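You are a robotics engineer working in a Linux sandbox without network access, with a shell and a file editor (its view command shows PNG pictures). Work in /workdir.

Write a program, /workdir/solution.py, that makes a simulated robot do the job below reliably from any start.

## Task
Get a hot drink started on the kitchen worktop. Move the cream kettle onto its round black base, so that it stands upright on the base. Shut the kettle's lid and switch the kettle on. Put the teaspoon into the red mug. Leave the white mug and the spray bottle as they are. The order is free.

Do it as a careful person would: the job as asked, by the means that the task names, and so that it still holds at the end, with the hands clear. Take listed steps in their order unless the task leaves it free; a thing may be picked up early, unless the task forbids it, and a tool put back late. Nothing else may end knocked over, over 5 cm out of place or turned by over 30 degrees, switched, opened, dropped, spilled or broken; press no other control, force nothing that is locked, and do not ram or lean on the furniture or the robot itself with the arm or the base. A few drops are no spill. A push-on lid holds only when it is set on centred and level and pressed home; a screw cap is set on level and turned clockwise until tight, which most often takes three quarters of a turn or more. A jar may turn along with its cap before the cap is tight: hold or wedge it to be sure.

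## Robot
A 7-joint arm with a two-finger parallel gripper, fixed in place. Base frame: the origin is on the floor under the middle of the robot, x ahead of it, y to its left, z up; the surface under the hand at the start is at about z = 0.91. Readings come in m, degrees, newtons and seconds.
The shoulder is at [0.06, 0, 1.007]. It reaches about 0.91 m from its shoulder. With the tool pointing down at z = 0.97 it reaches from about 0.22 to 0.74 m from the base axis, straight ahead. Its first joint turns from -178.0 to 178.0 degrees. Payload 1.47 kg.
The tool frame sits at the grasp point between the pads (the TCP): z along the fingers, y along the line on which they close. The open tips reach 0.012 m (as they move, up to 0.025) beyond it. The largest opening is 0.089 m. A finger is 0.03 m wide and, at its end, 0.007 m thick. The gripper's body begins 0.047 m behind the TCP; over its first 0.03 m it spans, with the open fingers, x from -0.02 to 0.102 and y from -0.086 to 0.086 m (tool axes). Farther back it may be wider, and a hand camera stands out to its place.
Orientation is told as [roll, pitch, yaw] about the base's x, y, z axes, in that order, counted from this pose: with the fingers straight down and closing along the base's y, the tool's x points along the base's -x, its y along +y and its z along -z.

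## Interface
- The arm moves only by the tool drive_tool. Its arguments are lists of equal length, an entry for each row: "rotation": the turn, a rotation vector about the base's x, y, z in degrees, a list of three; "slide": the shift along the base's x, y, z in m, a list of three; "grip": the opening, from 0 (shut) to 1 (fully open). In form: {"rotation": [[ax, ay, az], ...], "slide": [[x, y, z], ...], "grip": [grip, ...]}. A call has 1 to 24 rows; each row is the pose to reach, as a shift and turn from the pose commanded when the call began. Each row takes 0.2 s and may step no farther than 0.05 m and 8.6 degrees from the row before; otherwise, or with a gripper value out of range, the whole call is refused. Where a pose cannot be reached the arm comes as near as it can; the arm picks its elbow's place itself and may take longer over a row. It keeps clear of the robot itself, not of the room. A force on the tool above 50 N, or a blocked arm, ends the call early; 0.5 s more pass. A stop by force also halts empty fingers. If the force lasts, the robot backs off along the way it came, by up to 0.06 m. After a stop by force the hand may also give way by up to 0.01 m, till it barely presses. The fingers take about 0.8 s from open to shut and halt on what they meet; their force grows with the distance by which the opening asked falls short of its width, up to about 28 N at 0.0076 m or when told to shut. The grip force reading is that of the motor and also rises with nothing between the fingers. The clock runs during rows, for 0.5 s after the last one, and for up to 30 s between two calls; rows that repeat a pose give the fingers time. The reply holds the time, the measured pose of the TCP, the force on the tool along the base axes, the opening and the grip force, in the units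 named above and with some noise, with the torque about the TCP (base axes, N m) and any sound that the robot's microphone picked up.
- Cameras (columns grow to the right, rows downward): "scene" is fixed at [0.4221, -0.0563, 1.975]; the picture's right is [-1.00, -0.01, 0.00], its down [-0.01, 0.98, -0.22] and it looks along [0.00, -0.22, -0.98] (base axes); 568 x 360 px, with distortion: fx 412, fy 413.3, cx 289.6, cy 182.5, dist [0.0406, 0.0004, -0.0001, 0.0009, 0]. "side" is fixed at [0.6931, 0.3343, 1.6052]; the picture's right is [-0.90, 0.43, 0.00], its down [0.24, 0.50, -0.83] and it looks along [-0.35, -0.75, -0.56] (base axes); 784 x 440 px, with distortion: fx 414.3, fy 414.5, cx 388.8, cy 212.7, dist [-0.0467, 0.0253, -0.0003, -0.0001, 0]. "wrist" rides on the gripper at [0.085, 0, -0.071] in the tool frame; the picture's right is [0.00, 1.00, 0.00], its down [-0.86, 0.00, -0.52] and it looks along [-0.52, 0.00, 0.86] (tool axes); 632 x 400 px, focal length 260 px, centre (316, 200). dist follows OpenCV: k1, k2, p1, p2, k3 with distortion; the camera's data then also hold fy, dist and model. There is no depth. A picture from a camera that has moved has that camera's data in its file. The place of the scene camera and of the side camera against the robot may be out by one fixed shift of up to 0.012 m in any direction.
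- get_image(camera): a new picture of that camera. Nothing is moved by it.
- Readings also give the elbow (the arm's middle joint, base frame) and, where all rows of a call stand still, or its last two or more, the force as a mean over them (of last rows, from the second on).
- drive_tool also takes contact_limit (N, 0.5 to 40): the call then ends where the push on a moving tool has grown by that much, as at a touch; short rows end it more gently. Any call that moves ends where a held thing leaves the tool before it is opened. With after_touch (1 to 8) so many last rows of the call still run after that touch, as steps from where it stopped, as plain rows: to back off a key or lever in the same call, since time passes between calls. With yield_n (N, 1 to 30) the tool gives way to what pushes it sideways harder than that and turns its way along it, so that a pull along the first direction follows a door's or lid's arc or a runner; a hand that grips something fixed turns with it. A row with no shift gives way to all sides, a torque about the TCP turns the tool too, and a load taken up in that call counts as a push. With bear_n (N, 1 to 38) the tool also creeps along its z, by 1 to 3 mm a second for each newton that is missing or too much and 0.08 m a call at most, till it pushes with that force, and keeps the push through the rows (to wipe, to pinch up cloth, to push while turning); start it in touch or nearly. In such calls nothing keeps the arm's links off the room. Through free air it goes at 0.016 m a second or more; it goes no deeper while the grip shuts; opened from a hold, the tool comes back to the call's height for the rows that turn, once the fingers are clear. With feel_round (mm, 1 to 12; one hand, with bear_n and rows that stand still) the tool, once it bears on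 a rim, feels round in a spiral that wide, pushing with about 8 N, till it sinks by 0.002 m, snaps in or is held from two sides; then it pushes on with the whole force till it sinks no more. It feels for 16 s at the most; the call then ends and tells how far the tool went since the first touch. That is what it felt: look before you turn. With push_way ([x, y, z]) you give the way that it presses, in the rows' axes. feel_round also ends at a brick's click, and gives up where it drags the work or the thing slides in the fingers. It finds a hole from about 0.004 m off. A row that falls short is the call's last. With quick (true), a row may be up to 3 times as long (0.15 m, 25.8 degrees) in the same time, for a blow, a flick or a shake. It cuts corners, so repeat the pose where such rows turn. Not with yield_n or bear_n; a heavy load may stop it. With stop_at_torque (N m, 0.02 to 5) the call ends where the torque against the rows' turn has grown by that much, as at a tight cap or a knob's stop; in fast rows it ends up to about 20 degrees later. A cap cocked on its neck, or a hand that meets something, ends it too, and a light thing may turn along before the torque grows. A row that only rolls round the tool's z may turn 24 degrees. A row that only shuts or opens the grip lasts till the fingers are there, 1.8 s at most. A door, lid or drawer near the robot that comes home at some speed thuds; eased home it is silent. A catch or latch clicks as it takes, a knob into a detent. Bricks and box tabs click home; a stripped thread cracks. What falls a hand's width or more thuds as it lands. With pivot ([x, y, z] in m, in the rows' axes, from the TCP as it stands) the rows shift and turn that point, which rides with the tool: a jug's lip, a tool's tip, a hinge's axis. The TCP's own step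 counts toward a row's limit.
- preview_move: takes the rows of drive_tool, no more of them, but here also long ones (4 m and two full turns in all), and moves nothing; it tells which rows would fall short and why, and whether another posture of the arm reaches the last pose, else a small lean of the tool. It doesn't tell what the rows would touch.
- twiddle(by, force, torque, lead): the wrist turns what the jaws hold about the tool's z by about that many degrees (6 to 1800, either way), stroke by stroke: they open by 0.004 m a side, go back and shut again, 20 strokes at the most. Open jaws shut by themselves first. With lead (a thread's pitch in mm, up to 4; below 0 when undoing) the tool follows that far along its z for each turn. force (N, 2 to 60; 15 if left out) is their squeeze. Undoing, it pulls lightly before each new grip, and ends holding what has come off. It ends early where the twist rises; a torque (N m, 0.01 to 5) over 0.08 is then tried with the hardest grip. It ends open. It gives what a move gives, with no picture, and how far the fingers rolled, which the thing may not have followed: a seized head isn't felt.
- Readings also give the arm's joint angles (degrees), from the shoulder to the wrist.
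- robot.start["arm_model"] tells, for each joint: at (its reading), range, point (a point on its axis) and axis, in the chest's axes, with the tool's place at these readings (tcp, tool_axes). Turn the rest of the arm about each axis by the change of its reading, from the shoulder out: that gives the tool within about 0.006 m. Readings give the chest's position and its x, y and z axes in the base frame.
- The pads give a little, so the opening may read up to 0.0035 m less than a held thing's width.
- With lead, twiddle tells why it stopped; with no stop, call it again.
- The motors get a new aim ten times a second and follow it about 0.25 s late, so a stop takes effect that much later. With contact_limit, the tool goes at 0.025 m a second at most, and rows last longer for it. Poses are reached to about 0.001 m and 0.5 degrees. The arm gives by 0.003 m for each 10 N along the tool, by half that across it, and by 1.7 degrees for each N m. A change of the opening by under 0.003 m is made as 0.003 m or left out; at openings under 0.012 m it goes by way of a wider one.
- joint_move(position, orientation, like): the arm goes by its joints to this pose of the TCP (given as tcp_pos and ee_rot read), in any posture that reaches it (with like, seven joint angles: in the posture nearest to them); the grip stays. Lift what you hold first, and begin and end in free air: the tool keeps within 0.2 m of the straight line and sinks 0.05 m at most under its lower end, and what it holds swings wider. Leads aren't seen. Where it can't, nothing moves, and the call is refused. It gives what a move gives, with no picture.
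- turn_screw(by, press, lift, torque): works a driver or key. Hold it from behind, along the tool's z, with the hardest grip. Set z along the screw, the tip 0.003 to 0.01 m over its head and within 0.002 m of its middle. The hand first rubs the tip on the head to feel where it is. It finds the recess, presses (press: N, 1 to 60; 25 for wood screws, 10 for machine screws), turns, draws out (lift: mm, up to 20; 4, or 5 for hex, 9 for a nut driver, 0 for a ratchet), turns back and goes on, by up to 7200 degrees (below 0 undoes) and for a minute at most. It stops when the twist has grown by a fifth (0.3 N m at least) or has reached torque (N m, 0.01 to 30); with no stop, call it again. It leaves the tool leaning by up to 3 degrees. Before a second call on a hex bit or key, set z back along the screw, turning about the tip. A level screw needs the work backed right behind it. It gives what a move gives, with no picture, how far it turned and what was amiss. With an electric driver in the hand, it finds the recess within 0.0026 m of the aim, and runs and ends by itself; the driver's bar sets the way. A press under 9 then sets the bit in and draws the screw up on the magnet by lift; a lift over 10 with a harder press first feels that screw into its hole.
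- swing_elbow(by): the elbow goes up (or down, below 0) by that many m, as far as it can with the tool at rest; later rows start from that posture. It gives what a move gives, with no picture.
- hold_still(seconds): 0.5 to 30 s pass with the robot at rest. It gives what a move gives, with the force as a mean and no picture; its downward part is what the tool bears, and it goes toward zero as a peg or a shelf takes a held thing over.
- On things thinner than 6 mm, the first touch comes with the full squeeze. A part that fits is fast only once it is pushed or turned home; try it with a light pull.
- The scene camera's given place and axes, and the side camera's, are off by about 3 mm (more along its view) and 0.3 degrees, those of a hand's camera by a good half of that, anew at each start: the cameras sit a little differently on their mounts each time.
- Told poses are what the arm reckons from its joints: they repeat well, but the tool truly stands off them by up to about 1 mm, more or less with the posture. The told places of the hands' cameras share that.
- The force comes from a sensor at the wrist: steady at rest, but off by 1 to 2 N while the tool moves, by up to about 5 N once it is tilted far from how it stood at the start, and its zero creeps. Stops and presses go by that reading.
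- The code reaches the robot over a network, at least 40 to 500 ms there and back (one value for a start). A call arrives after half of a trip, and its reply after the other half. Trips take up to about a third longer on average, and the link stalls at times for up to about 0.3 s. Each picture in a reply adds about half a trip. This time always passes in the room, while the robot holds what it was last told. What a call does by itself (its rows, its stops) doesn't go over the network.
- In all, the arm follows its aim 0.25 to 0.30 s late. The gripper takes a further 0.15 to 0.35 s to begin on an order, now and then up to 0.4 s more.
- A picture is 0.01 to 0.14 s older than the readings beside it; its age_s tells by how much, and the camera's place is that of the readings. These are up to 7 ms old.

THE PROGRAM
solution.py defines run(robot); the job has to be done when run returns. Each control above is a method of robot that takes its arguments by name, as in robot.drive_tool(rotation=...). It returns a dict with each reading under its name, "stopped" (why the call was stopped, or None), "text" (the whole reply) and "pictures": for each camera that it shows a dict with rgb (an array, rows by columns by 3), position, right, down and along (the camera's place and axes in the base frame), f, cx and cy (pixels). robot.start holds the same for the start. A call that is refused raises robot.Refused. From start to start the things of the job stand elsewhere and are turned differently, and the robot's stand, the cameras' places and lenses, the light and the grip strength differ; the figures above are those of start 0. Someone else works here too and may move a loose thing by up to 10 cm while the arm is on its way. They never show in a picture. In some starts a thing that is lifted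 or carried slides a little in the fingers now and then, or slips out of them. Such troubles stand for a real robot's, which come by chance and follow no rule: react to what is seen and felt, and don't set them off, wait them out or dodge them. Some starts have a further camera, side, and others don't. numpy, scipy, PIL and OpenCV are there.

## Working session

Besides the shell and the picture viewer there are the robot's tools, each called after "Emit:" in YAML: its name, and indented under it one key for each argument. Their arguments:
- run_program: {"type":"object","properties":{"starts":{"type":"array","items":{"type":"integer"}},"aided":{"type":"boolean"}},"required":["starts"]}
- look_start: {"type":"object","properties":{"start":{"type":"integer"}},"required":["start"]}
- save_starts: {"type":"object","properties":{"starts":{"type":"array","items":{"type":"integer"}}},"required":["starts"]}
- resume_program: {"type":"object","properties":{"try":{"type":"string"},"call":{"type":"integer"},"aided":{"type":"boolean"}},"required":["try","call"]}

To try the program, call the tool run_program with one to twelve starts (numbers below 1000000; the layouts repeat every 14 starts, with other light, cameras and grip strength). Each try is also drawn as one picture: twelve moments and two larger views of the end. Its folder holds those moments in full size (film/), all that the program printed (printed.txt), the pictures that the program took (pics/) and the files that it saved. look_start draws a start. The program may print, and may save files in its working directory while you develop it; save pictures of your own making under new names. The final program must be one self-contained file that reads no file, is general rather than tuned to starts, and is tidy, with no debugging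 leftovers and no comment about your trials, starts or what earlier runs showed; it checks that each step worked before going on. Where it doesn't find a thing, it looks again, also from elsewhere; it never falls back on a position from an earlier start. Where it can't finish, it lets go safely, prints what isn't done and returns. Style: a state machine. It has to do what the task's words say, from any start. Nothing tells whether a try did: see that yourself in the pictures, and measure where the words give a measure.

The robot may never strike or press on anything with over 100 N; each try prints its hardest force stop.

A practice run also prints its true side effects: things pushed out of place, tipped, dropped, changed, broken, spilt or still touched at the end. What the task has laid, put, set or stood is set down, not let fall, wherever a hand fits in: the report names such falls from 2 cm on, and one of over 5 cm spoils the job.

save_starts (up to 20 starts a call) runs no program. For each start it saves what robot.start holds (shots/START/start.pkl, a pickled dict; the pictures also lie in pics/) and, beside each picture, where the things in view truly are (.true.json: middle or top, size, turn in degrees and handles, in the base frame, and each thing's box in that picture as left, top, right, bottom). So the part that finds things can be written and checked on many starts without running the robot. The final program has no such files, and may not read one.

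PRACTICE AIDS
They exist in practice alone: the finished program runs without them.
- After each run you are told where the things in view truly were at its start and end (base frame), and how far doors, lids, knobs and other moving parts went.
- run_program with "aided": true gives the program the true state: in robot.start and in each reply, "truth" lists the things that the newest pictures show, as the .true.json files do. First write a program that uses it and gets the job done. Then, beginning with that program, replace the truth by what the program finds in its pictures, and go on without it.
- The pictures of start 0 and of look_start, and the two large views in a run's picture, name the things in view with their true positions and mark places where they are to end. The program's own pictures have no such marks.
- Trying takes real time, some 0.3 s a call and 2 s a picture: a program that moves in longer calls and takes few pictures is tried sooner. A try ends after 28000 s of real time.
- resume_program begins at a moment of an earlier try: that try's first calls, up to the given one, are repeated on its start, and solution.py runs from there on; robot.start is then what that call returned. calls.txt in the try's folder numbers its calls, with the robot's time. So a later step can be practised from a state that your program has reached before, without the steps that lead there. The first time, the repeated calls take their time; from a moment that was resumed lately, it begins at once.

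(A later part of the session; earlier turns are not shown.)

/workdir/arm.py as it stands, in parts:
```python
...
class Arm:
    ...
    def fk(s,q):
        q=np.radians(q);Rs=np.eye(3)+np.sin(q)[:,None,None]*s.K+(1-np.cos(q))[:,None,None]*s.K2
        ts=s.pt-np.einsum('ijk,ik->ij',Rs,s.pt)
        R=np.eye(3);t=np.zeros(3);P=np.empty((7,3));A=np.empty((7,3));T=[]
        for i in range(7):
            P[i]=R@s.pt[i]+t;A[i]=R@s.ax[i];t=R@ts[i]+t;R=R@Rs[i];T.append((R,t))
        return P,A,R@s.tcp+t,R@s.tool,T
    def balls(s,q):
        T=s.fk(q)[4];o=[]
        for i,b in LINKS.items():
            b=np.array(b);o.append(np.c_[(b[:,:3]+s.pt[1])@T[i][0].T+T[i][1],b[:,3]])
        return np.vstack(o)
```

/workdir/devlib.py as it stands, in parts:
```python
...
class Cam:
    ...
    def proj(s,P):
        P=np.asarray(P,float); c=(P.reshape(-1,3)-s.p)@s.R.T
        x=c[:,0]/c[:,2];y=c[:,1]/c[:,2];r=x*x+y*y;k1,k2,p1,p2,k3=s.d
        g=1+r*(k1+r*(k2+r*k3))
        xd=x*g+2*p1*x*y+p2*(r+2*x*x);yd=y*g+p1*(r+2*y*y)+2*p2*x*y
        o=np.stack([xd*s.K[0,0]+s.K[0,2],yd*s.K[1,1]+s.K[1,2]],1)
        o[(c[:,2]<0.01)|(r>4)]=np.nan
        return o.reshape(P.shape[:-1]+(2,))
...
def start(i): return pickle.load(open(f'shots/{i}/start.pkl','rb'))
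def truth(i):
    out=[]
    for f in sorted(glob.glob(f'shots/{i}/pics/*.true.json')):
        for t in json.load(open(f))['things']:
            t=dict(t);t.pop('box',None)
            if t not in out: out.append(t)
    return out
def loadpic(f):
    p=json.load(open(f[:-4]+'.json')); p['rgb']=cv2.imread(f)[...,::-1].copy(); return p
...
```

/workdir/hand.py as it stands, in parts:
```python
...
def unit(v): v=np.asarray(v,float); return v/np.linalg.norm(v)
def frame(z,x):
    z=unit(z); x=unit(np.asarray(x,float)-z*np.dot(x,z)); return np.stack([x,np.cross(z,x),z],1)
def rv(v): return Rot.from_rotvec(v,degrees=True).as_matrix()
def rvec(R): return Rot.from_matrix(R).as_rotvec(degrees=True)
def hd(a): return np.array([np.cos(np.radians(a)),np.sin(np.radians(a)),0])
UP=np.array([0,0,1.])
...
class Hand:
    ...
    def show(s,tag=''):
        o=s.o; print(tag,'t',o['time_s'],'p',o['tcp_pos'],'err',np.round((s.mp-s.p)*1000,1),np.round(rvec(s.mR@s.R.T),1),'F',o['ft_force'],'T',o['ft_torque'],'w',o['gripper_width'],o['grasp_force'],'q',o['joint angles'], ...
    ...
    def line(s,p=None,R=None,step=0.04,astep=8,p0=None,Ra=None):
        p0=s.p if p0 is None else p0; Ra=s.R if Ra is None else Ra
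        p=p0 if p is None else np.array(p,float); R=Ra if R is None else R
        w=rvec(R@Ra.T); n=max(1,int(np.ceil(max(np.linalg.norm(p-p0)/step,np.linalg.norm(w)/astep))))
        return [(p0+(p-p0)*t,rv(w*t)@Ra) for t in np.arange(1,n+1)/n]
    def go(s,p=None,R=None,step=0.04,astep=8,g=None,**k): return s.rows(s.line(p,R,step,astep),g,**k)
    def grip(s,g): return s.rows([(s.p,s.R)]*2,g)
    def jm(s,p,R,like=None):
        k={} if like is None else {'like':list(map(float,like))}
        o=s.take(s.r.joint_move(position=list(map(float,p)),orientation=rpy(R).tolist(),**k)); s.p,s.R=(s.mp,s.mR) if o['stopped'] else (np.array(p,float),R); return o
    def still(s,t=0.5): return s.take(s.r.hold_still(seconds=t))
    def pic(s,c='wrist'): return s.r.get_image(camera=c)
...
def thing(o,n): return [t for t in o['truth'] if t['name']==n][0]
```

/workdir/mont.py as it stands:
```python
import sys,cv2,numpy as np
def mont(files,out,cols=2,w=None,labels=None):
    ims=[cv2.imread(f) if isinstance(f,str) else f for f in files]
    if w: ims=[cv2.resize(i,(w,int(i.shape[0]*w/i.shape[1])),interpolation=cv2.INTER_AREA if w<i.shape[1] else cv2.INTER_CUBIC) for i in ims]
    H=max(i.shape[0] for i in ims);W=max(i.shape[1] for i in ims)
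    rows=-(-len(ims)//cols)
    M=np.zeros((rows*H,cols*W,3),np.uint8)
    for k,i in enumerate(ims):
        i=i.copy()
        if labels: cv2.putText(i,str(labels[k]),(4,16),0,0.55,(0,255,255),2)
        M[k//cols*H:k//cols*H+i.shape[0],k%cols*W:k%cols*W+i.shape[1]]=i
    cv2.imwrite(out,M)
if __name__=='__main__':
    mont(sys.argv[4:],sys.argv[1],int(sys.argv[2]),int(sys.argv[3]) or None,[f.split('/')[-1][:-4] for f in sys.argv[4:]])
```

Emit:
run_program:
  starts: [6]
  aided: true

```text
start 6: the program ran to its end; ended at 80 s after 56 calls; force stops 0; side effects: kettle is still touched; picture: runs/003_start6/film.png
truly, at the start (base frame, m): kettle middle [0.707, -0.037, 1.008], turned 177.0 degrees; kettle base top [0.383, -0.115, 0.927], turned 156.0 degrees; kettle lid middle [0.685, -0.037, 1.166], turned to 81.9 degrees (shut 0.0, open 82.0); kettle switch middle [0.688, 0.061, 0.932], turned to -0.0 degrees (shut 0.0, open 14.0); teaspoon middle [0.373, 0.146, 0.917], turned 100.0 degrees; mug middle [0.517, 0.274, 0.957], turned 120.0 degrees; mug middle [0.48, 0.12, 0.957], turned -50.0 degrees; tea bag middle [0.371, 0.03, 0.915]; kettle base middle [0.383, -0.115, 0.921], turned 156.0 degrees
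truly, at the end (base frame, m): kettle middle [0.687, -0.036, 1.033], turned 177.0 degrees; kettle base top [0.383, -0.115, 0.927], turned 156.0 degrees; kettle lid middle [0.742, -0.04, 1.122], turned to -0.0 degrees (shut 0.0, open 82.0); kettle switch middle [0.648, 0.062, 0.967], turned to -0.0 degrees (shut 0.0, open 14.0); teaspoon middle [0.373, 0.146, 0.917], turned 100.0 degrees; mug middle [0.517, 0.274, 0.957], turned 120.0 degrees; socket switch middle [0.879, -0.035, 1.167], turned to -7.0 degrees (shut -7.0, open 7.0); mug middle [0.48, 0.12, 0.957], turned -50.0 degrees; second socket switch middle [0.878, -0.065, 1.167], turned to 7.0 degrees (shut -7.0, open 7.0); spray bottle middle [0.76, 0.2, 1.045], turned -90.0 degrees; spray bottle trigger middle [0.76, 0.237, 1.135], turned to -0.0 degrees (shut 0.0, open 20.0); kettle base middle [0.383, -0.115, 0.921], turned 156.0 degrees; tea bag middle [0.371, 0.03, 0.915]; top drawer middle [0.527, -0.079, 0.787], slid to 0.0 (shut 0.0, open 0.475)
truly, parts that move: kettle lid turns from 0 (shut) to 82 (open) degrees: 81.9 at the start, -0 to 81.9 on the way, -0 at the end; kettle switch turns from 0 (shut) to 14 (open) degrees: -0 at the start, -0 to -0 on the way, -0 at the end; spray bottle trigger turns from 0 (shut) to 20 (open) degrees: -0 at the start, -0 to -0 on the way, -0 at the end; socket switch turns from -7 (shut) to 7 (open) degrees: -7 at the start, -7 to -7 on the way, -7 at the end; second socket switch turns from -7 (shut) to 7 (open) degrees: 7 at the start, 7 to 7 on the way, 7 at the end; top drawer slides from 0 (shut) to 475 (open) mm: 0 at the start, 0 to 0 on the way, 0 at the end
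, 1.192] F [0.6, -0.5, 0.7] T [0.06, 0.14, 0.04] w 0.0 22.2  []
   K [0.707, -0.037, 1.008] 177.0 0 lid 2.9 p [0.7152, -0.0373, 1.1828] F [0.7, -0.4, 1.0] T [0.05, 0.18, 0.01] w 0.0 23.2  []
   K [0.707, -0.037, 1.008] 177.0 0 lid 2.9 p [0.7241, -0.0381, 1.1721] F [0.8, -0.5, 0.7] T [0.05, 0.18, 0.03] w 0.0 23.0  []
   K [0.707, -0.037, 1.008] 177.0 0 lid 2.9 p [0.729, -0.0385, 1.1639] F [0.6, -0.4, 0.7] T [0.05, 0.15, 0.01] w 0.0 23.1  []
   K [0.707, -0.037, 1.008] 177.0 0 lid 2.5 p [0.7301, -0.0386, 1.1628] F [-3.0, -1.1, 4.4] T [0.05, 0.18, 0.03] w 0.0 22.4  []
   K [0.708, -0.037, 1.008] 177.0 0 lid 2.2 p [0.7309, -0.0384, 1.1627] F [-3.7, -1.0, 6.5] T [0.06, 0.21, 0.05] w 0.0 22.2  []
   K [0.708, -0.037, 1.008] 177.0 0 lid -0.0 p [0.7312, -0.0386, 1.1588] F [-5.8, 0.4, 20.0] T [0.06, 0.1, 0.02] w 0.0 22.1  ['heard: click']
   K [0.708, -0.037, 1.008] 177.0 0 lid -0.0 p [0.7312, -0.0386, 1.1587] F [-6.0, 0.4, 20.3] T [0.07, 0.12, 0.03] w 0.0 22.0  []
   K [0.708, -0.037, 1.008] 177.0 0 lid -0.0 p [0.7333, -0.0385, 1.1967] F [0.7, -0.5, 0.5] T [0.06, 0.14, 0.03] w 0.0 22.3  []
 t 49.4 p [0.5672, -0.0296, 1.1144] err [ 0.   0.1 -0.1] [-0.  -0.1 -0.1] F [0.7, -0.2, 0.6] T [0.02, 0.17, 0.01] w 0.0624 0.2 q [0.7, -23.0, -3.9, 135.9, -3.1, 22.0, 1.9]  []
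 t 51.6 p [0.6164, -0.0324, 1.065] err [-0.2 -0.1  0. ] [-0.  -0.1 -0.1] F [0.9, -0.3, 0.4] T [0.04, 0.13, 0.02] w 0.0624 0.1 q [1.4, -10.4, -4.9, 133.0, -1.9, 12.4, 1.0]  []
   K [0.708, -0.038, 1.008] 177.0 0 lid -0.0 p [0.6162, -0.0323, 1.0649] F [0.3, -0.5, 0.6] T [0.27, 0.13, 0.24] w 0.023 27.9  []
   K [0.707, -0.038, 1.011] 177.0 2 lid -0.0 p [0.6172, -0.0326, 1.0704] F [1.7, -0.6, -7.6] T [0.06, 0.34, 0.02] w 0.023 28.0  []
   K [0.704, -0.038, 1.015] 177.0 4 lid -0.0 p [0.6171, -0.0324, 1.0789] F [0.9, -0.6, -7.1] T [0.07, 0.26, 0.04] w 0.023 28.1  []
   K [0.699, -0.037, 1.021] 177.0 8 lid -0.0 p [0.6164, -0.0326, 1.0894] F [-0.4, -0.4, -5.4] T [0.05, 0.23, 0.02] w 0.023 28.1  []
   K [0.696, -0.037, 1.025] 177.0 10 lid -0.0 p [0.6168, -0.0325, 1.0964] F [0.5, -0.4, -7.2] T [0.05, 0.26, 0.02] w 0.023 28.3  []
   K [0.692, -0.037, 1.029] 177.0 13 lid -0.0 p [0.6167, -0.0321, 1.1047] F [1.1, -0.6, -7.5] T [0.08, 0.32, 0.04] w 0.023 27.7  []
   K [0.687, -0.036, 1.033] 177.0 16 lid -0.0 p [0.6167, -0.0321, 1.1125] F [0.8, -0.4, -7.6] T [0.05, 0.29, 0.02] w 0.023 28.1  []
   K [0.687, -0.036, 1.033] 177.0 16 lid -0.0 p [0.6165, -0.032, 1.1124] F [1.9, -0.6, -8.3] T [0.07, 0.3, 0.03] w 0.023 27.7  []
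```

```bash
cd /workdir; head -11 runs/003_start6/printed.txt; ls runs/003_start6/pics/*.png; python3 mont.py v/a.png 3 600 $(ls runs/003_start6/pics/*.png | tail -n +4)
```

```text
 t 3.9 p [0.4202, -0.0001, 1.2499] err [ 0.2 -0.1 -0.1] [ 0.1  0.2 -0. ] F [0.8, -0.4, 0.7] T [0.04, 0.16, 0.02] w 0.0889 0.1 q [1.2, -50.1, 0.4, 130.0, -3.6, 55.4, 5.4]  []
 t 8.9 p [0.6203, -0.0322, 1.2087] err [0.1 0.3 1.3] [0.  0.1 0. ] F [0.7, -0.6, 0.6] T [0.06, 0.14, 0.04] w 0.0 23.3 q [1.8, -13.5, -4.6, 112.0, -1.7, 36.6, 0.8]  []
   K [0.707, -0.037, 1.008] 177.0 0 lid 77.2 p [0.6423, -0.0338, 1.2048] F [0.5, -0.6, 0.7] T [0.06, 0.15, 0.05] w 0.0 22.8  []
   K [0.707, -0.037, 1.008] 177.0 0 lid 2.9 p [0.6518, -0.0336, 1.2059] F [0.4, -0.7, 0.8] T [0.07, 0.14, 0.05] w 0.0 22.7  []
   K [0.707, -0.037, 1.008] 177.0 0 lid 2.9 p [0.6659, -0.0352, 1.2052] F [0.6, -0.4, 0.8] T [0.05, 0.16, 0.02] w 0.0 22.6  []
   K [0.707, -0.037, 1.008] 177.0 0 lid 2.9 p [0.6799, -0.0355, 1.2028] F [0.5, -0.3, 0.3] T [0.04, 0.1, 0.01] w 0.0 22.8  []
   K [0.707, -0.037, 1.008] 177.0 0 lid 2.9 p [0.6926, -0.0363, 1.1983] F [0.9, -0.5, 0.8] T [0.06, 0.18, 0.02] w 0.0 22.2  []
   K [0.707, -0.037, 1.008] 177.0 0 lid 2.9 p [0.705, -0.0372, 1.192] F [0.6, -0.5, 0.7] T [0.06, 0.14, 0.04] w 0.0 22.2  []
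   K [0.707, -0.037, 1.008] 177.0 0 lid 2.9 p [0.7152, -0.0373, 1.1828] F [0.7, -0.4, 1.0] T [0.05, 0.18, 0.01] w 0.0 23.2  []
   K [0.707, -0.037, 1.008] 177.0 0 lid 2.9 p [0.7241, -0.0381, 1.1721] F [0.8, -0.5, 0.7] T [0.05, 0.18, 0.03] w 0.0 23.0  []
   K [0.707, -0.037, 1.008] 177.0 0 lid 2.9 p [0.729, -0.0385, 1.1639] F [0.6, -0.4, 0.7] T [0.05, 0.15, 0.01] w 0.0 23.1  []
runs/003_start6/pics/000_scene.png
runs/003_start6/pics/000_side.png
runs/003_start6/pics/000_wrist.png
runs/003_start6/pics/005_wrist.png
runs/003_start6/pics/034_wrist.png
runs/003_start6/pics/035_side.png
runs/003_start6/pics/041_wrist.png
runs/003_start6/pics/044_wrist.png
runs/003_start6/pics/047_wrist.png
runs/003_start6/pics/048_side.png
runs/003_start6/pics/067_wrist.png
runs/003_start6/pics/068_side.png
```

View /workdir/v/a.png

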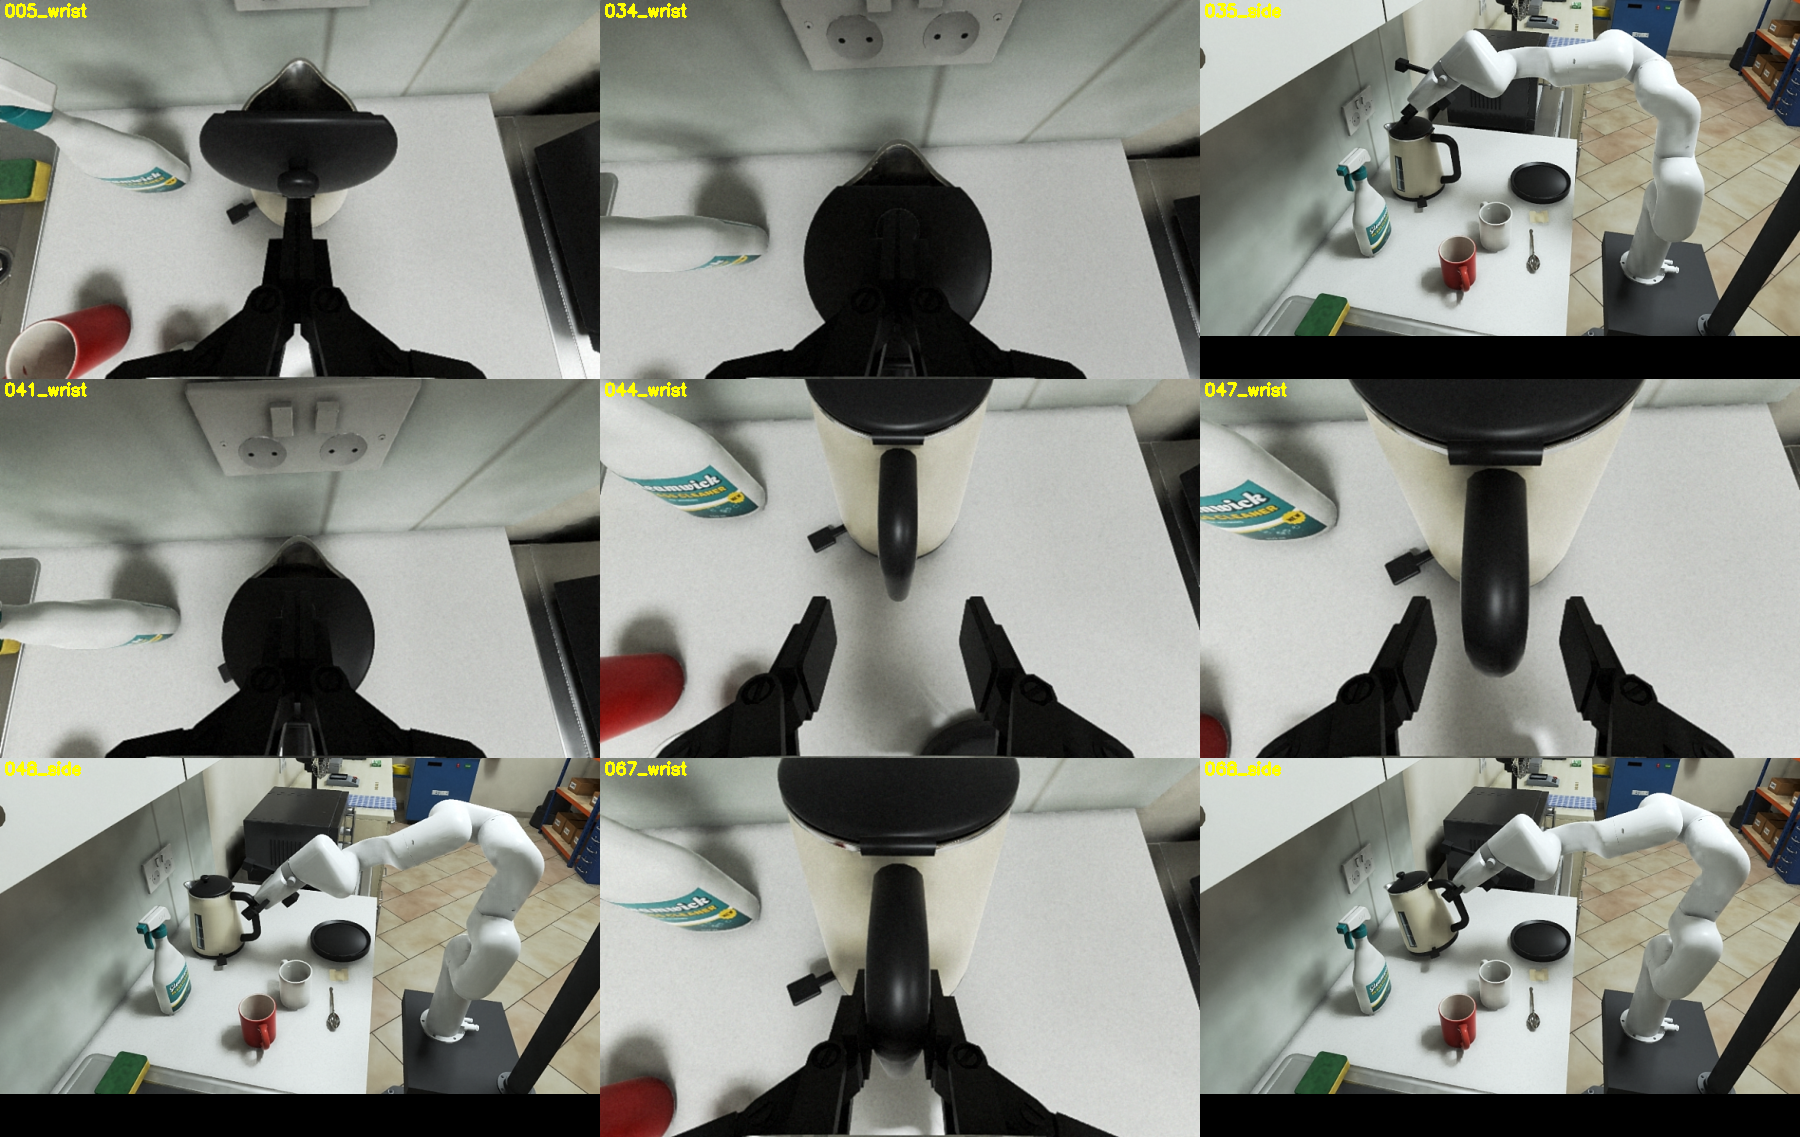

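```bash
cd /workdir
cat >> arm.py <<'E'
    def jac(s,q):
        P,A,p,R,_=s.fk(q); return np.vstack([np.cross(A,p-P).T,A.T]),p,R
    def ik(s,p,R,q,it=30,W=np.ones(7),tol=2e-4):
        q=np.array(q,float);lo,hi=s.lim[:,0]+1,s.lim[:,1]-1
        for i in range(it):
            J,pp,RR=s.jac(q); e=np.r_[p-pp,np.radians(rvec(R@RR.T))*0.3];J[3:]*=0.3
            if np.linalg.norm(e)<tol: return q,0.
            w=W.copy()
            for k in range(2):
                Jw=J*w; d=np.degrees(w*(Jw.T@np.linalg.solve(Jw@Jw.T+1e-4*np.eye(6),e)))
                bad=((q<=lo)&(d<0))|((q>=hi)&(d>0))
                if not bad.any(): break
                w[bad]=0
            q=np.clip(q+d*min(1,20/np.abs(d).max()),lo,hi)
        return q,np.linalg.norm(e)
E
cat > t4.py <<'E'
from devlib import *
from arm import *
a=Arm(start(6));np.set_printoptions(precision=1,suppress=True)
Q=[[1.5,-22.9,-0.8,91.1,-0.5,111.8,0.4],[4.6,-53.1,-9.5,159.3,0.3,-6.9,-7.8],[21.5,14.3,-33.0,158.2,-8.7,-94.5,9.5],[-33.0,37.3,-9.4,108.1,-68.7,-94.7,35.1],None,[-45.5,39.0,4.7,66.1,-99.0,-83.6,67.0],[-71.6,-78.5,30.6,147.5,-92.0,-35.9,119.6],[-118.2,-108.4,15.6,113.5,-103.9,-78.1,174.1],None,start(6)['joint angles'],[60.7,-32.1,-29.6,84.5,-18.1,122.7,-155.1],None,[1.2,-50.1,0.4,130.0,-3.6,55.4,5.4],[1.8,-13.5,-4.6,112.0,-1.7,36.6,0.8]]
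for q0,q1 in zip(Q,Q[1:]):
    if q0 is None or q1 is None: continue
    _,_,p0,Ra,_=a.fk(q0);_,_,p1,Rb,_=a.fk(q1);q=q0;w=rvec(Rb@Ra.T)
    for t in np.linspace(0,1,30): q,e=a.ik(p0+(p1-p0)*t,rv(w*t)@Ra,q)
    b=a.balls(q1);b=b[b[:,0]>0.25]
    print(np.array(q0),'->',q,np.array(q1),round(e,3),'low %.3f'%(b[:,2]-b[:,3]).min())
E
python3 t4.py
```

```text
[  1.5 -22.9  -0.8  91.1  -0.5 111.8   0.4] -> [  4.6 -53.1  -9.9 159.3  -1.6  -6.9  -6.3] [  4.6 -53.1  -9.5 159.3   0.3  -6.9  -7.8] 0.0 low 1.215
[  4.6 -53.1  -9.5 159.3   0.3  -6.9  -7.8] -> [  9.8  12.8 -20.6 158.3  -9.2 -94.    6.3] [ 21.5  14.3 -33.  158.2  -8.7 -94.5   9.5] 0.0 low 0.907
[ 21.5  14.3 -33.  158.2  -8.7 -94.5   9.5] -> [-34.3  37.2  -7.8 108.2 -69.3 -94.   34.8] [-33.   37.3  -9.4 108.1 -68.7 -94.7  35.1] 0.0 low 0.914
[-45.5  39.    4.7  66.1 -99.  -83.6  67. ] -> [-38.6 -67.3  29.8 161.5 -36.8  -4.3  57. ] [-71.6 -78.5  30.6 147.5 -92.  -35.9 119.6] 0.0 low 1.173
[-71.6 -78.5  30.6 147.5 -92.  -35.9 119.6] -> [-118.4 -108.5   15.4  113.5 -103.7  -78.3  174. ] [-118.2 -108.4   15.6  113.5 -103.9  -78.1  174.1] 0.0 low 1.002
[  61.9  -27.3  -24.6   80.4  -13.3  124.  -147.8] -> [  61.   -32.2  -29.7   84.5  -18.2  122.8 -154.9] [  60.7  -32.1  -29.6   84.5  -18.1  122.7 -155.1] 0.0 low 1.396
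[  1.2 -50.1   0.4 130.   -3.6  55.4   5.4] -> [  1.9 -13.5  -4.7 112.   -1.8  36.6   0.8] [  1.8 -13.5  -4.6 112.   -1.7  36.6   0.8] 0.0 low 1.278
```

```bash
cd /workdir; cat > solution.py <<'E'
import sys; sys.path.insert(0,'/workdir')
from hand import *
def run(robot):
    h=Hand(robot)
    c=robot.start['pictures']['side'];cp=c['position']
    p=cp+0.42*c['along']+0.12*c['right']+0.05*c['down']
    a=unit(p-c['down']*0.06-cp);print(p)
    z=unit(c['down']-a*np.dot(a,c['down']))
    z=unit(np.cross(a,UP));z=z*np.sign(np.dot(z,[1,-1,0]))
    p=cp+0.40*c['along']+0.03*c['right']
    a=unit(p-z*0.05-cp);z=unit(np.cross(a,UP));z=z*np.sign(z[0]);print(p,z)
    R=frame(z,-a)
    h.jm(p,R,[0,-30,0,110,0,10,0]);h.show()
    for g in (1,0.5,0):
        h.grip(g);h.still(1);h.show();h.pic('side');h.pic()
    h.go(R=R@rv([0,0,90]));h.still();h.pic('side')
    h.grip(1);h.still(1);h.pic('side')
    h.go(R=R@rv([0,0,170]));h.still();h.show();h.pic('side')
E
```

```text
(no output)
```

Emit:
run_program:
  starts: [0]
  aided: true

```text
start 0: the program crashed; ended at 0 s after 1 calls; force stops 0; side effects: none; picture: runs/004_start0/film.png
truly, at the start (base frame, m): kettle middle [0.495, -0.493, 1.008], turned 148.0 degrees; kettle base top [0.298, -0.63, 0.927], turned -66.0 degrees; kettle lid middle [0.476, -0.482, 1.166], turned to 81.9 degrees (shut 0.0, open 82.0); kettle switch middle [0.526, -0.398, 0.932], turned to -0.0 degrees (shut 0.0, open 14.0); teaspoon middle [0.376, -0.107, 0.917], turned -165.0 degrees; mug middle [0.596, -0.154, 0.957], turned -46.0 degrees; tea bag middle [0.284, -0.241, 0.915]; mug middle [0.424, -0.254, 0.957], turned -95.0 degrees
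truly, at the end (base frame, m): kettle middle [0.495, -0.493, 1.008], turned 148.0 degrees; kettle base top [0.298, -0.63, 0.927], turned -66.0 degrees; kettle lid middle [0.476, -0.482, 1.166], turned to 81.9 degrees (shut 0.0, open 82.0); kettle switch middle [0.526, -0.398, 0.932], turned to -0.0 degrees (shut 0.0, open 14.0); teaspoon middle [0.376, -0.107, 0.917], turned -165.0 degrees; mug middle [0.596, -0.154, 0.957], turned -46.0 degrees; tea bag middle [0.284, -0.241, 0.915]; mug middle [0.424, -0.254, 0.957], turned -95.0 degrees
truly, parts that move: kettle lid turns from 0 (shut) to 82 (open) degrees: 81.9 at the start, 81.9 to 81.9 on the way, 81.9 at the end; kettle switch turns from 0 (shut) to 14 (open) degrees: -0 at the start, -0 to -0 on the way, -0 at the end
[0.447817 0.095416 1.329387]
[0.524405 0.046815 1.38204 ] [ 0.77715898 -0.62930431 -0.        ]
Traceback (most recent call last):
  File "solution.py", line 13, in run
    h.jm(p,R,[0,-30,0,110,0,10,0]);h.show()
    ~~~~^^^^^^^^^^^^^^^^^^^^^^^^^^
  File "/workdir/hand.py", line 38, in jm
    o=s.take(s.r.joint_move(position=list(map(float,p)),orientation=rpy(R).tolist(),**k)); s.p,s.R=(s.mp,s.mR) if o['stopped'] else (np.array(p,float),R); return o
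             ~~~~~~~~~~~~~~^^^^^^^^^^^^^^^^^^^^^^^^^^^^^^^^^^^^^^^^^^^^^^^^^^^^^^^^^^^^^
Refused: it found no way there; nothing moved
```

```bash
cd /workdir; python3 - <<'E'
s=open('solution.py').read()
s=s.replace("    h.jm(p,R,[0,-30,0,110,0,10,0]);h.show()\n","""    h.jm([0.33,-0.05,1.33],frame([0,0,-1],[1,0,0]),[0,-15,0,80,0,110,0]);h.show()
    h.go([0.5,0.0,1.4],frame([1,0,-0.5],UP));h.show()
    h.go(p,R);h.show()
""")
open('solution.py','w').write(s)
E
```

```text
(no output)
```

Emit:
run_program:
  starts: [0]
  aided: true

```text
start 0: the program ran to its end; ended at 33 s after 24 calls; force stops 0; side effects: none; picture: runs/005_start0/film.png
truly, at the start (base frame, m): kettle middle [0.495, -0.493, 1.008], turned 148.0 degrees; kettle base top [0.298, -0.63, 0.927], turned -66.0 degrees; kettle lid middle [0.476, -0.482, 1.166], turned to 81.9 degrees (shut 0.0, open 82.0); kettle switch middle [0.526, -0.398, 0.932], turned to -0.0 degrees (shut 0.0, open 14.0); teaspoon middle [0.376, -0.107, 0.917], turned -165.0 degrees; mug middle [0.596, -0.154, 0.957], turned -46.0 degrees; tea bag middle [0.284, -0.241, 0.915]; mug middle [0.424, -0.254, 0.957], turned -95.0 degrees
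truly, at the end (base frame, m): kettle middle [0.495, -0.493, 1.008], turned 148.0 degrees; kettle base top [0.298, -0.63, 0.927], turned -66.0 degrees; kettle lid middle [0.476, -0.482, 1.166], turned to 81.9 degrees (shut 0.0, open 82.0); kettle switch middle [0.526, -0.398, 0.932], turned to -0.0 degrees (shut 0.0, open 14.0); teaspoon middle [0.376, -0.107, 0.917], turned -165.0 degrees; mug middle [0.596, -0.154, 0.957], turned -46.0 degrees
truly, parts that move: kettle lid turns from 0 (shut) to 82 (open) degrees: 81.9 at the start, 81.9 to 81.9 on the way, 81.9 at the end; kettle switch turns from 0 (shut) to 14 (open) degrees: -0 at the start, -0 to -0 on the way, -0 at the end
[0.447817 0.095416 1.329387]
[0.524405 0.046815 1.38204 ] [ 0.77715898 -0.62930431 -0.        ]
 t 3.5 p [0.3298, -0.0502, 1.3295] err [-0.2 -0.2 -0.5] [-0.2  0.2 -0.1] F [0.0, 0.0, 0.2] T [0.01, 0.0, -0.01] w 0.0887 0.0 q [-14.8, -14.4, 3.0, 66.1, 0.7, 128.4, -11.5]  []
 t 5.9 p [0.4993, 0.0002, 1.4009] err [-0.7  0.2  0.9] [-0.2  0.  -0.3] F [3.6, -1.9, 1.0] T [0.13, 0.36, 0.25] w 0.0887 0.0 q [-12.7, -35.4, 7.4, 109.3, 11.2, 42.7, -7.4]  []
 t 8.8 p [0.5243, 0.0462, 1.3822] err [-0.1 -0.6  0.2] [-0.   0.  -0.1] F [4.3, -4.7, -1.1] T [-0.1, -0.13, 0.14] w 0.0887 0.1 q [-25.3, -34.7, 34.8, 114.7, -66.4, 45.3, 27.8]  []
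 t 11.4 p [0.5242, 0.047, 1.3822] err [-0.2  0.2  0.2] [ 0.1  0.  -0. ] F [4.3, -4.9, -0.9] T [-0.08, -0.11, 0.16] w 0.0887 0.0 q [-25.3, -34.7, 34.8, 114.6, -66.2, 45.4, 27.8]  []
 t 15.2 p [0.5242, 0.047, 1.3822] err [-0.2  0.2  0.2] [ 0.1  0.  -0. ] F [4.0, -4.7, -1.0] T [-0.09, -0.13, 0.16] w 0.0445 0.1 q [-25.3, -34.7, 34.8, 114.6, -66.2, 45.4, 27.8]  []
 t 18.6 p [0.5242, 0.047, 1.3822] err [-0.2  0.2  0.2] [ 0.1  0.  -0. ] F [4.1, -4.7, -0.8] T [-0.07, -0.11, 0.15] w 0.0 22.9 q [-25.3, -34.7, 34.8, 114.6, -66.2, 45.4, 27.8]  []
 t 32.4 p [0.5241, 0.0469, 1.3824] err [-0.3  0.1  0.4] [-0.1  0.2  0. ] F [4.2, -4.9, -1.0] T [-0.09, -0.13, 0.17] w 0.0887 0.0 q [135.6, -65.2, -43.6, 118.9, -152.2, 130.1, 175.0]  []
```

```bash
cd /workdir; cat runs/005_start0/printed.txt; ls runs/005_start0/pics/*.png
```

```text
[0.447817 0.095416 1.329387]
[0.524405 0.046815 1.38204 ] [ 0.77715898 -0.62930431 -0.        ]
 t 3.5 p [0.3298, -0.0502, 1.3295] err [-0.2 -0.2 -0.5] [-0.2  0.2 -0.1] F [0.0, 0.0, 0.2] T [0.01, 0.0, -0.01] w 0.0887 0.0 q [-14.8, -14.4, 3.0, 66.1, 0.7, 128.4, -11.5]  []
 t 5.9 p [0.4993, 0.0002, 1.4009] err [-0.7  0.2  0.9] [-0.2  0.  -0.3] F [3.6, -1.9, 1.0] T [0.13, 0.36, 0.25] w 0.0887 0.0 q [-12.7, -35.4, 7.4, 109.3, 11.2, 42.7, -7.4]  []
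 t 8.8 p [0.5243, 0.0462, 1.3822] err [-0.1 -0.6  0.2] [-0.   0.  -0.1] F [4.3, -4.7, -1.1] T [-0.1, -0.13, 0.14] w 0.0887 0.1 q [-25.3, -34.7, 34.8, 114.7, -66.4, 45.3, 27.8]  []
 t 11.4 p [0.5242, 0.047, 1.3822] err [-0.2  0.2  0.2] [ 0.1  0.  -0. ] F [4.3, -4.9, -0.9] T [-0.08, -0.11, 0.16] w 0.0887 0.0 q [-25.3, -34.7, 34.8, 114.6, -66.2, 45.4, 27.8]  []
 t 15.2 p [0.5242, 0.047, 1.3822] err [-0.2  0.2  0.2] [ 0.1  0.  -0. ] F [4.0, -4.7, -1.0] T [-0.09, -0.13, 0.16] w 0.0445 0.1 q [-25.3, -34.7, 34.8, 114.6, -66.2, 45.4, 27.8]  []
 t 18.6 p [0.5242, 0.047, 1.3822] err [-0.2  0.2  0.2] [ 0.1  0.  -0. ] F [4.1, -4.7, -0.8] T [-0.07, -0.11, 0.15] w 0.0 22.9 q [-25.3, -34.7, 34.8, 114.6, -66.2, 45.4, 27.8]  []
 t 32.4 p [0.5241, 0.0469, 1.3824] err [-0.3  0.1  0.4] [-0.1  0.2  0. ] F [4.2, -4.9, -1.0] T [-0.09, -0.13, 0.17] w 0.0887 0.0 q [135.6, -65.2, -43.6, 118.9, -152.2, 130.1, 175.0]  []
runs/005_start0/pics/000_scene.png
runs/005_start0/pics/000_side.png
runs/005_start0/pics/000_wrist.png
runs/005_start0/pics/008_side.png
runs/005_start0/pics/009_wrist.png
runs/005_start0/pics/012_side.png
runs/005_start0/pics/013_wrist.png
runs/005_start0/pics/017_side.png
runs/005_start0/pics/018_wrist.png
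runs/005_start0/pics/022_side.png
runs/005_start0/pics/025_side.png
runs/005_start0/pics/029_side.png
```

```bash
cd /workdir; cat > t5.py <<'E'
from devlib import *
from hand import *
from mont import mont
c=start(0)['pictures']['side'];cp=c['position']
p=cp+0.42*c['along']+0.12*c['right']+0.05*c['down'];a=unit(p-c['down']*0.06-cp);z=unit(np.cross(a,UP));z=z*np.sign(np.dot(z,[1,-1,0]))
p=cp+0.40*c['along']+0.03*c['right'];a=unit(p-z*0.05-cp);z=unit(np.cross(a,UP));z=z*np.sign(z[0]);R=frame(z,-a)
def rect(f,e,s=0.0005):
    c=Cam(loadpic('runs/005_start0/pics/%s_side.png'%f));a=np.arange(-0.12,0.12,s);zz=np.arange(0.04,-0.2,-s)
    Z,A=np.meshgrid(zz,a,indexing='ij');P=p+A[...,None]*e+Z[...,None]*R[:,2]
    m=np.nan_to_num(c.proj(P),nan=-1).astype('f4');im=cv2.remap(c.rgb[...,::-1].copy(),m[...,0],m[...,1],2);im=(255*(im/255)**0.6).astype('u1')
    for k in np.arange(-0.12,0.12,0.02):
        x=int(round((k+.12)/s));im[::4,x]=(0,0,255);cv2.putText(im,'%d'%round(k*1000),(x,im.shape[0]-4),0,0.35,(255,0,0))
    for k in np.arange(0.04,-0.19,-0.02):
        y=int(round((0.04-k)/s));im[y,::4]=(0,0,255);cv2.putText(im,'%d'%round(k*1000),(0,y),0,0.35,(255,0,0))
    return im
mont([rect('008',R[:,1]),rect('012',R[:,1]),rect('017',R[:,1]),rect('022',R[:,1]),rect('025',R[:,1]),rect('029',R[:,1])],'v/a.png',3)
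E
python3 t5.py
```

```text
(no output)
```

View /workdir/v/a.png

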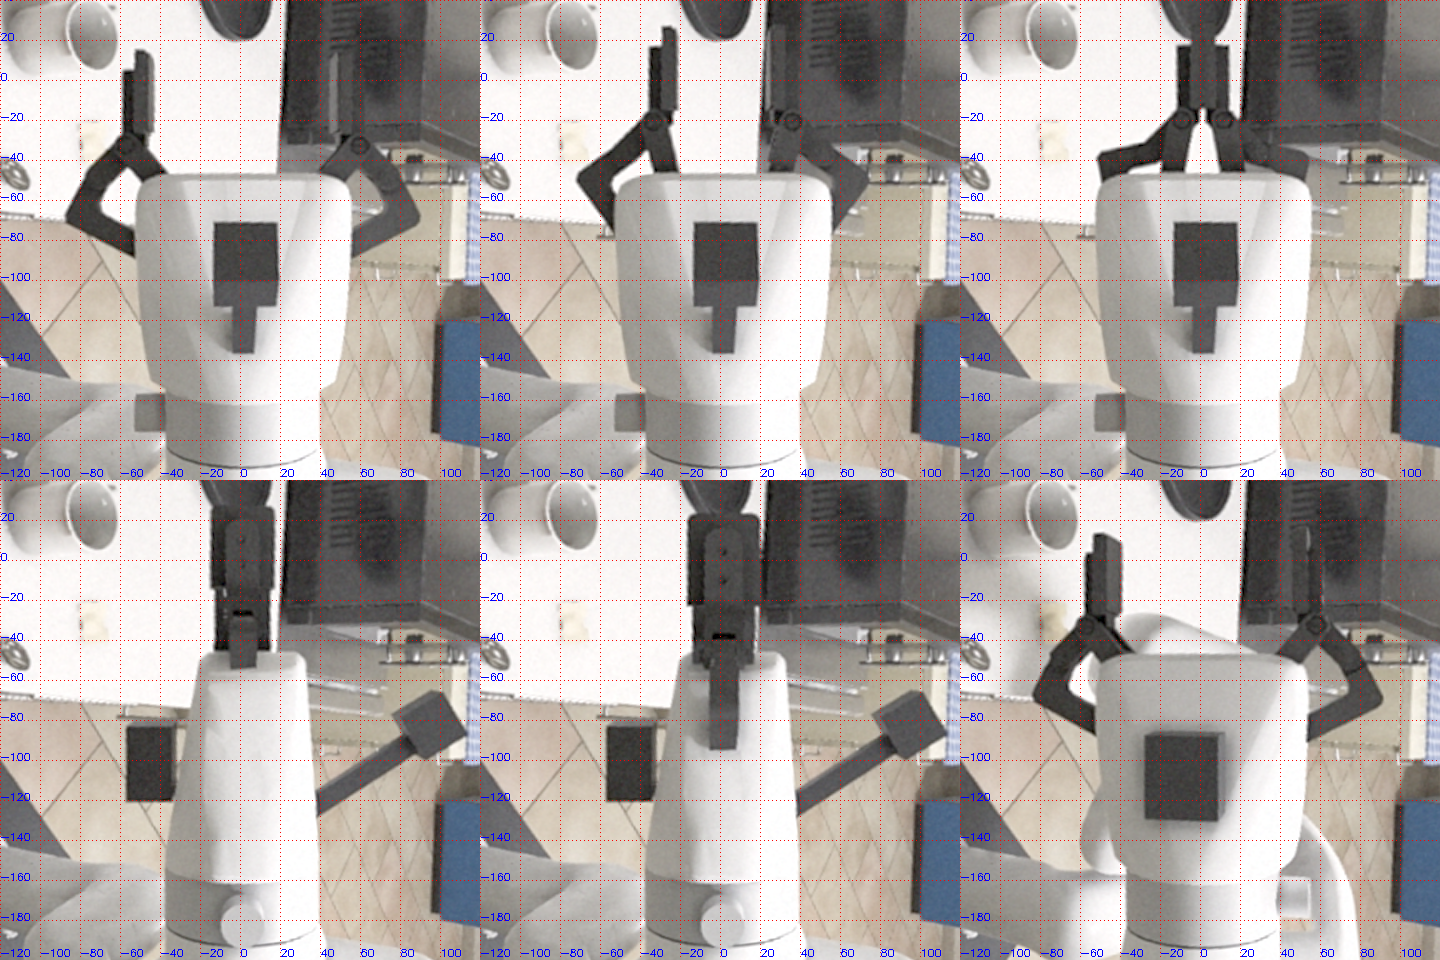

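```bash
cd /workdir
cat > solution.py <<'E'
import sys; sys.path.insert(0,'/workdir')
from hand import *
from arm import Arm
def st(h,tag=''):
    k=thing(h.o,'kettle');l=thing(h.o,'kettle lid')
    print(tag,'K',k['centre'],k['yaw'],k['tilt'],'lid',l['now'],'p',h.o['tcp_pos'],h.o['ee_rot'],'F',np.round(h.o['ft_force']-h.F0,1),'T',np.round(h.o['ft_torque']-h.T0,2),'w',h.o['gripper_width'],h.o['grasp_force'],h.o['stopped'] or '',h.o['text'].split('chest axes')[1].split('\n')[1:])
def tare(h): h.still();h.F0=np.array(h.o['ft_force']);h.T0=np.array(h.o['ft_torque'])
def run(robot):
    h=Hand(robot)
    k=thing(robot.start,'kettle')
    X=hd(k['yaw']);Y=np.cross(UP,X);c=np.array(k['centre'])-0.0316*X; c[2]=0.91
    th=20
    def ori(phi): return rv(-X*th)@frame(Y,X*np.sin(np.radians(phi))+UP*np.cos(np.radians(phi)))
    h.go([0.3,-0.2,1.3])
    h.jm([0.30,-0.25,1.25],frame(Y-UP,UP),[-45,-30,0,110,0,50,0]);h.show()
    for phi,d in ((0,0),(30,0.04),(45,0.058)):
        R=ori(min(phi,30));A=c+0.09*X+0.135*UP
        p=A+0.05*R[:,1]
        h.go(p-0.08*R[:,2],R,g=1);h.show();tare(h)
        h.go(p,step=0.02,contact_limit=5);st(h,'in');h.pic()
        p=c+0.125*X+UP*(0.148-0.5*d*np.sin(np.radians(phi)))
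        h.go(p,ori(phi),step=0.005,astep=3);tare(h)
        h.grip(d/0.0887);h.still();st(h,'shut')
        for i in range(4):
            h.go(p+UP*0.012*(i+1),step=0.004);h.still();st(h)
        h.pic();h.pic('side');h.still(3);st(h)
        h.go(p,step=0.004);st(h,'down');h.grip(1);st(h)
        k=thing(h.o,'kettle');X=hd(k['yaw']);Y=np.cross(UP,X);c=np.array(k['centre'])-0.0316*X; c[2]=0.91
        A=c+0.09*X+0.135*UP;h.go(A+0.05*R[:,1],R,step=0.01);h.go(h.p-0.08*R[:,2])
E
```

```text
(no output)
```

Emit:
run_program:
  starts: [9]
  aided: true

```text
start 9: the program crashed; ended at 2 s after 2 calls; force stops 0; side effects: none; picture: runs/006_start9/film.png
truly, at the start (base frame, m): kettle middle [0.544, -0.376, 1.008], turned -135.0 degrees; kettle base top [0.369, -0.572, 0.927], turned -171.0 degrees; kettle lid middle [0.529, -0.391, 1.166], turned to 81.9 degrees (shut 0.0, open 82.0); kettle switch middle [0.458, -0.324, 0.932], turned to -0.0 degrees (shut 0.0, open 14.0); teaspoon middle [0.616, -0.03, 0.917], turned -59.0 degrees; mug middle [0.677, -0.209, 0.957], turned -130.0 degrees
truly, at the end (base frame, m): kettle middle [0.544, -0.376, 1.008], turned -135.0 degrees; kettle base top [0.369, -0.572, 0.927], turned -171.0 degrees; kettle lid middle [0.529, -0.391, 1.166], turned to 81.9 degrees (shut 0.0, open 82.0); kettle switch middle [0.458, -0.324, 0.932], turned to -0.0 degrees (shut 0.0, open 14.0); teaspoon middle [0.616, -0.03, 0.917], turned -59.0 degrees; mug middle [0.677, -0.209, 0.957], turned -130.0 degrees; tea bag middle [0.354, -0.17, 0.915]; mug middle [0.495, -0.184, 0.957], turned -95.0 degrees
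truly, parts that move: kettle lid turns from 0 (shut) to 82 (open) degrees: 81.9 at the start, 81.9 to 81.9 on the way, 81.9 at the end; kettle switch turns from 0 (shut) to 14 (open) degrees: -0 at the start, -0 to -0 on the way, -0 at the end
Traceback (most recent call last):
  File "solution.py", line 15, in run
    h.jm([0.30,-0.25,1.25],frame(Y-UP,UP),[-45,-30,0,110,0,50,0]);h.show()
    ~~~~^^^^^^^^^^^^^^^^^^^^^^^^^^^^^^^^^^^^^^^^^^^^^^^^^^^^^^^^^
  File "/workdir/hand.py", line 38, in jm
    o=s.take(s.r.joint_move(position=list(map(float,p)),orientation=rpy(R).tolist(),**k)); s.p,s.R=(s.mp,s.mR) if o['stopped'] else (np.array(p,float),R); return o
             ~~~~~~~~~~~~~~^^^^^^^^^^^^^^^^^^^^^^^^^^^^^^^^^^^^^^^^^^^^^^^^^^^^^^^^^^^^^
Refused: it found no way there; nothing moved
```

```bash
cd /workdir; d=$(ls -d runs/* | tail -1); cat $d/printed.txt; python3 mont.py v/a.png 3 600 $(ls $d/pics/*.png | tail -n +4)
```

```text
Traceback (most recent call last):
  File "solution.py", line 15, in run
    h.jm([0.30,-0.25,1.25],frame(Y-UP,UP),[-45,-30,0,110,0,50,0]);h.show()
    ~~~~^^^^^^^^^^^^^^^^^^^^^^^^^^^^^^^^^^^^^^^^^^^^^^^^^^^^^^^^^
  File "/workdir/hand.py", line 38, in jm
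    o=s.take(s.r.joint_move(position=list(map(float,p)),orientation=rpy(R).tolist(),**k)); s.p,s.R=(s.mp,s.mR) if o['stopped'] else (np.array(p,float),R); return o
             ~~~~~~~~~~~~~~^^^^^^^^^^^^^^^^^^^^^^^^^^^^^^^^^^^^^^^^^^^^^^^^^^^^^^^^^^^^^
Refused: it found no way there; nothing movedTraceback (most recent call last):
  File "/workdir/mont.py", line 14, in <module>
    mont(sys.argv[4:],sys.argv[1],int(sys.argv[2]),int(sys.argv[3]) or None,[f.split('/')[-1][:-4] for f in sys.argv[4:]])
    ~~~~^^^^^^^^^^^^^^^^^^^^^^^^^^^^^^^^^^^^^^^^^^^^^^^^^^^^^^^^^^^^^^^^^^^^^^^^^^^^^^^^^^^^^^^^^^^^^^^^^^^^^^^^^^^^^^^^^^
  File "/workdir/mont.py", line 5, in mont
    H=max(i.shape[0] for i in ims);W=max(i.shape[1] for i in ims)
ValueError: max() iterable argument is empty
```

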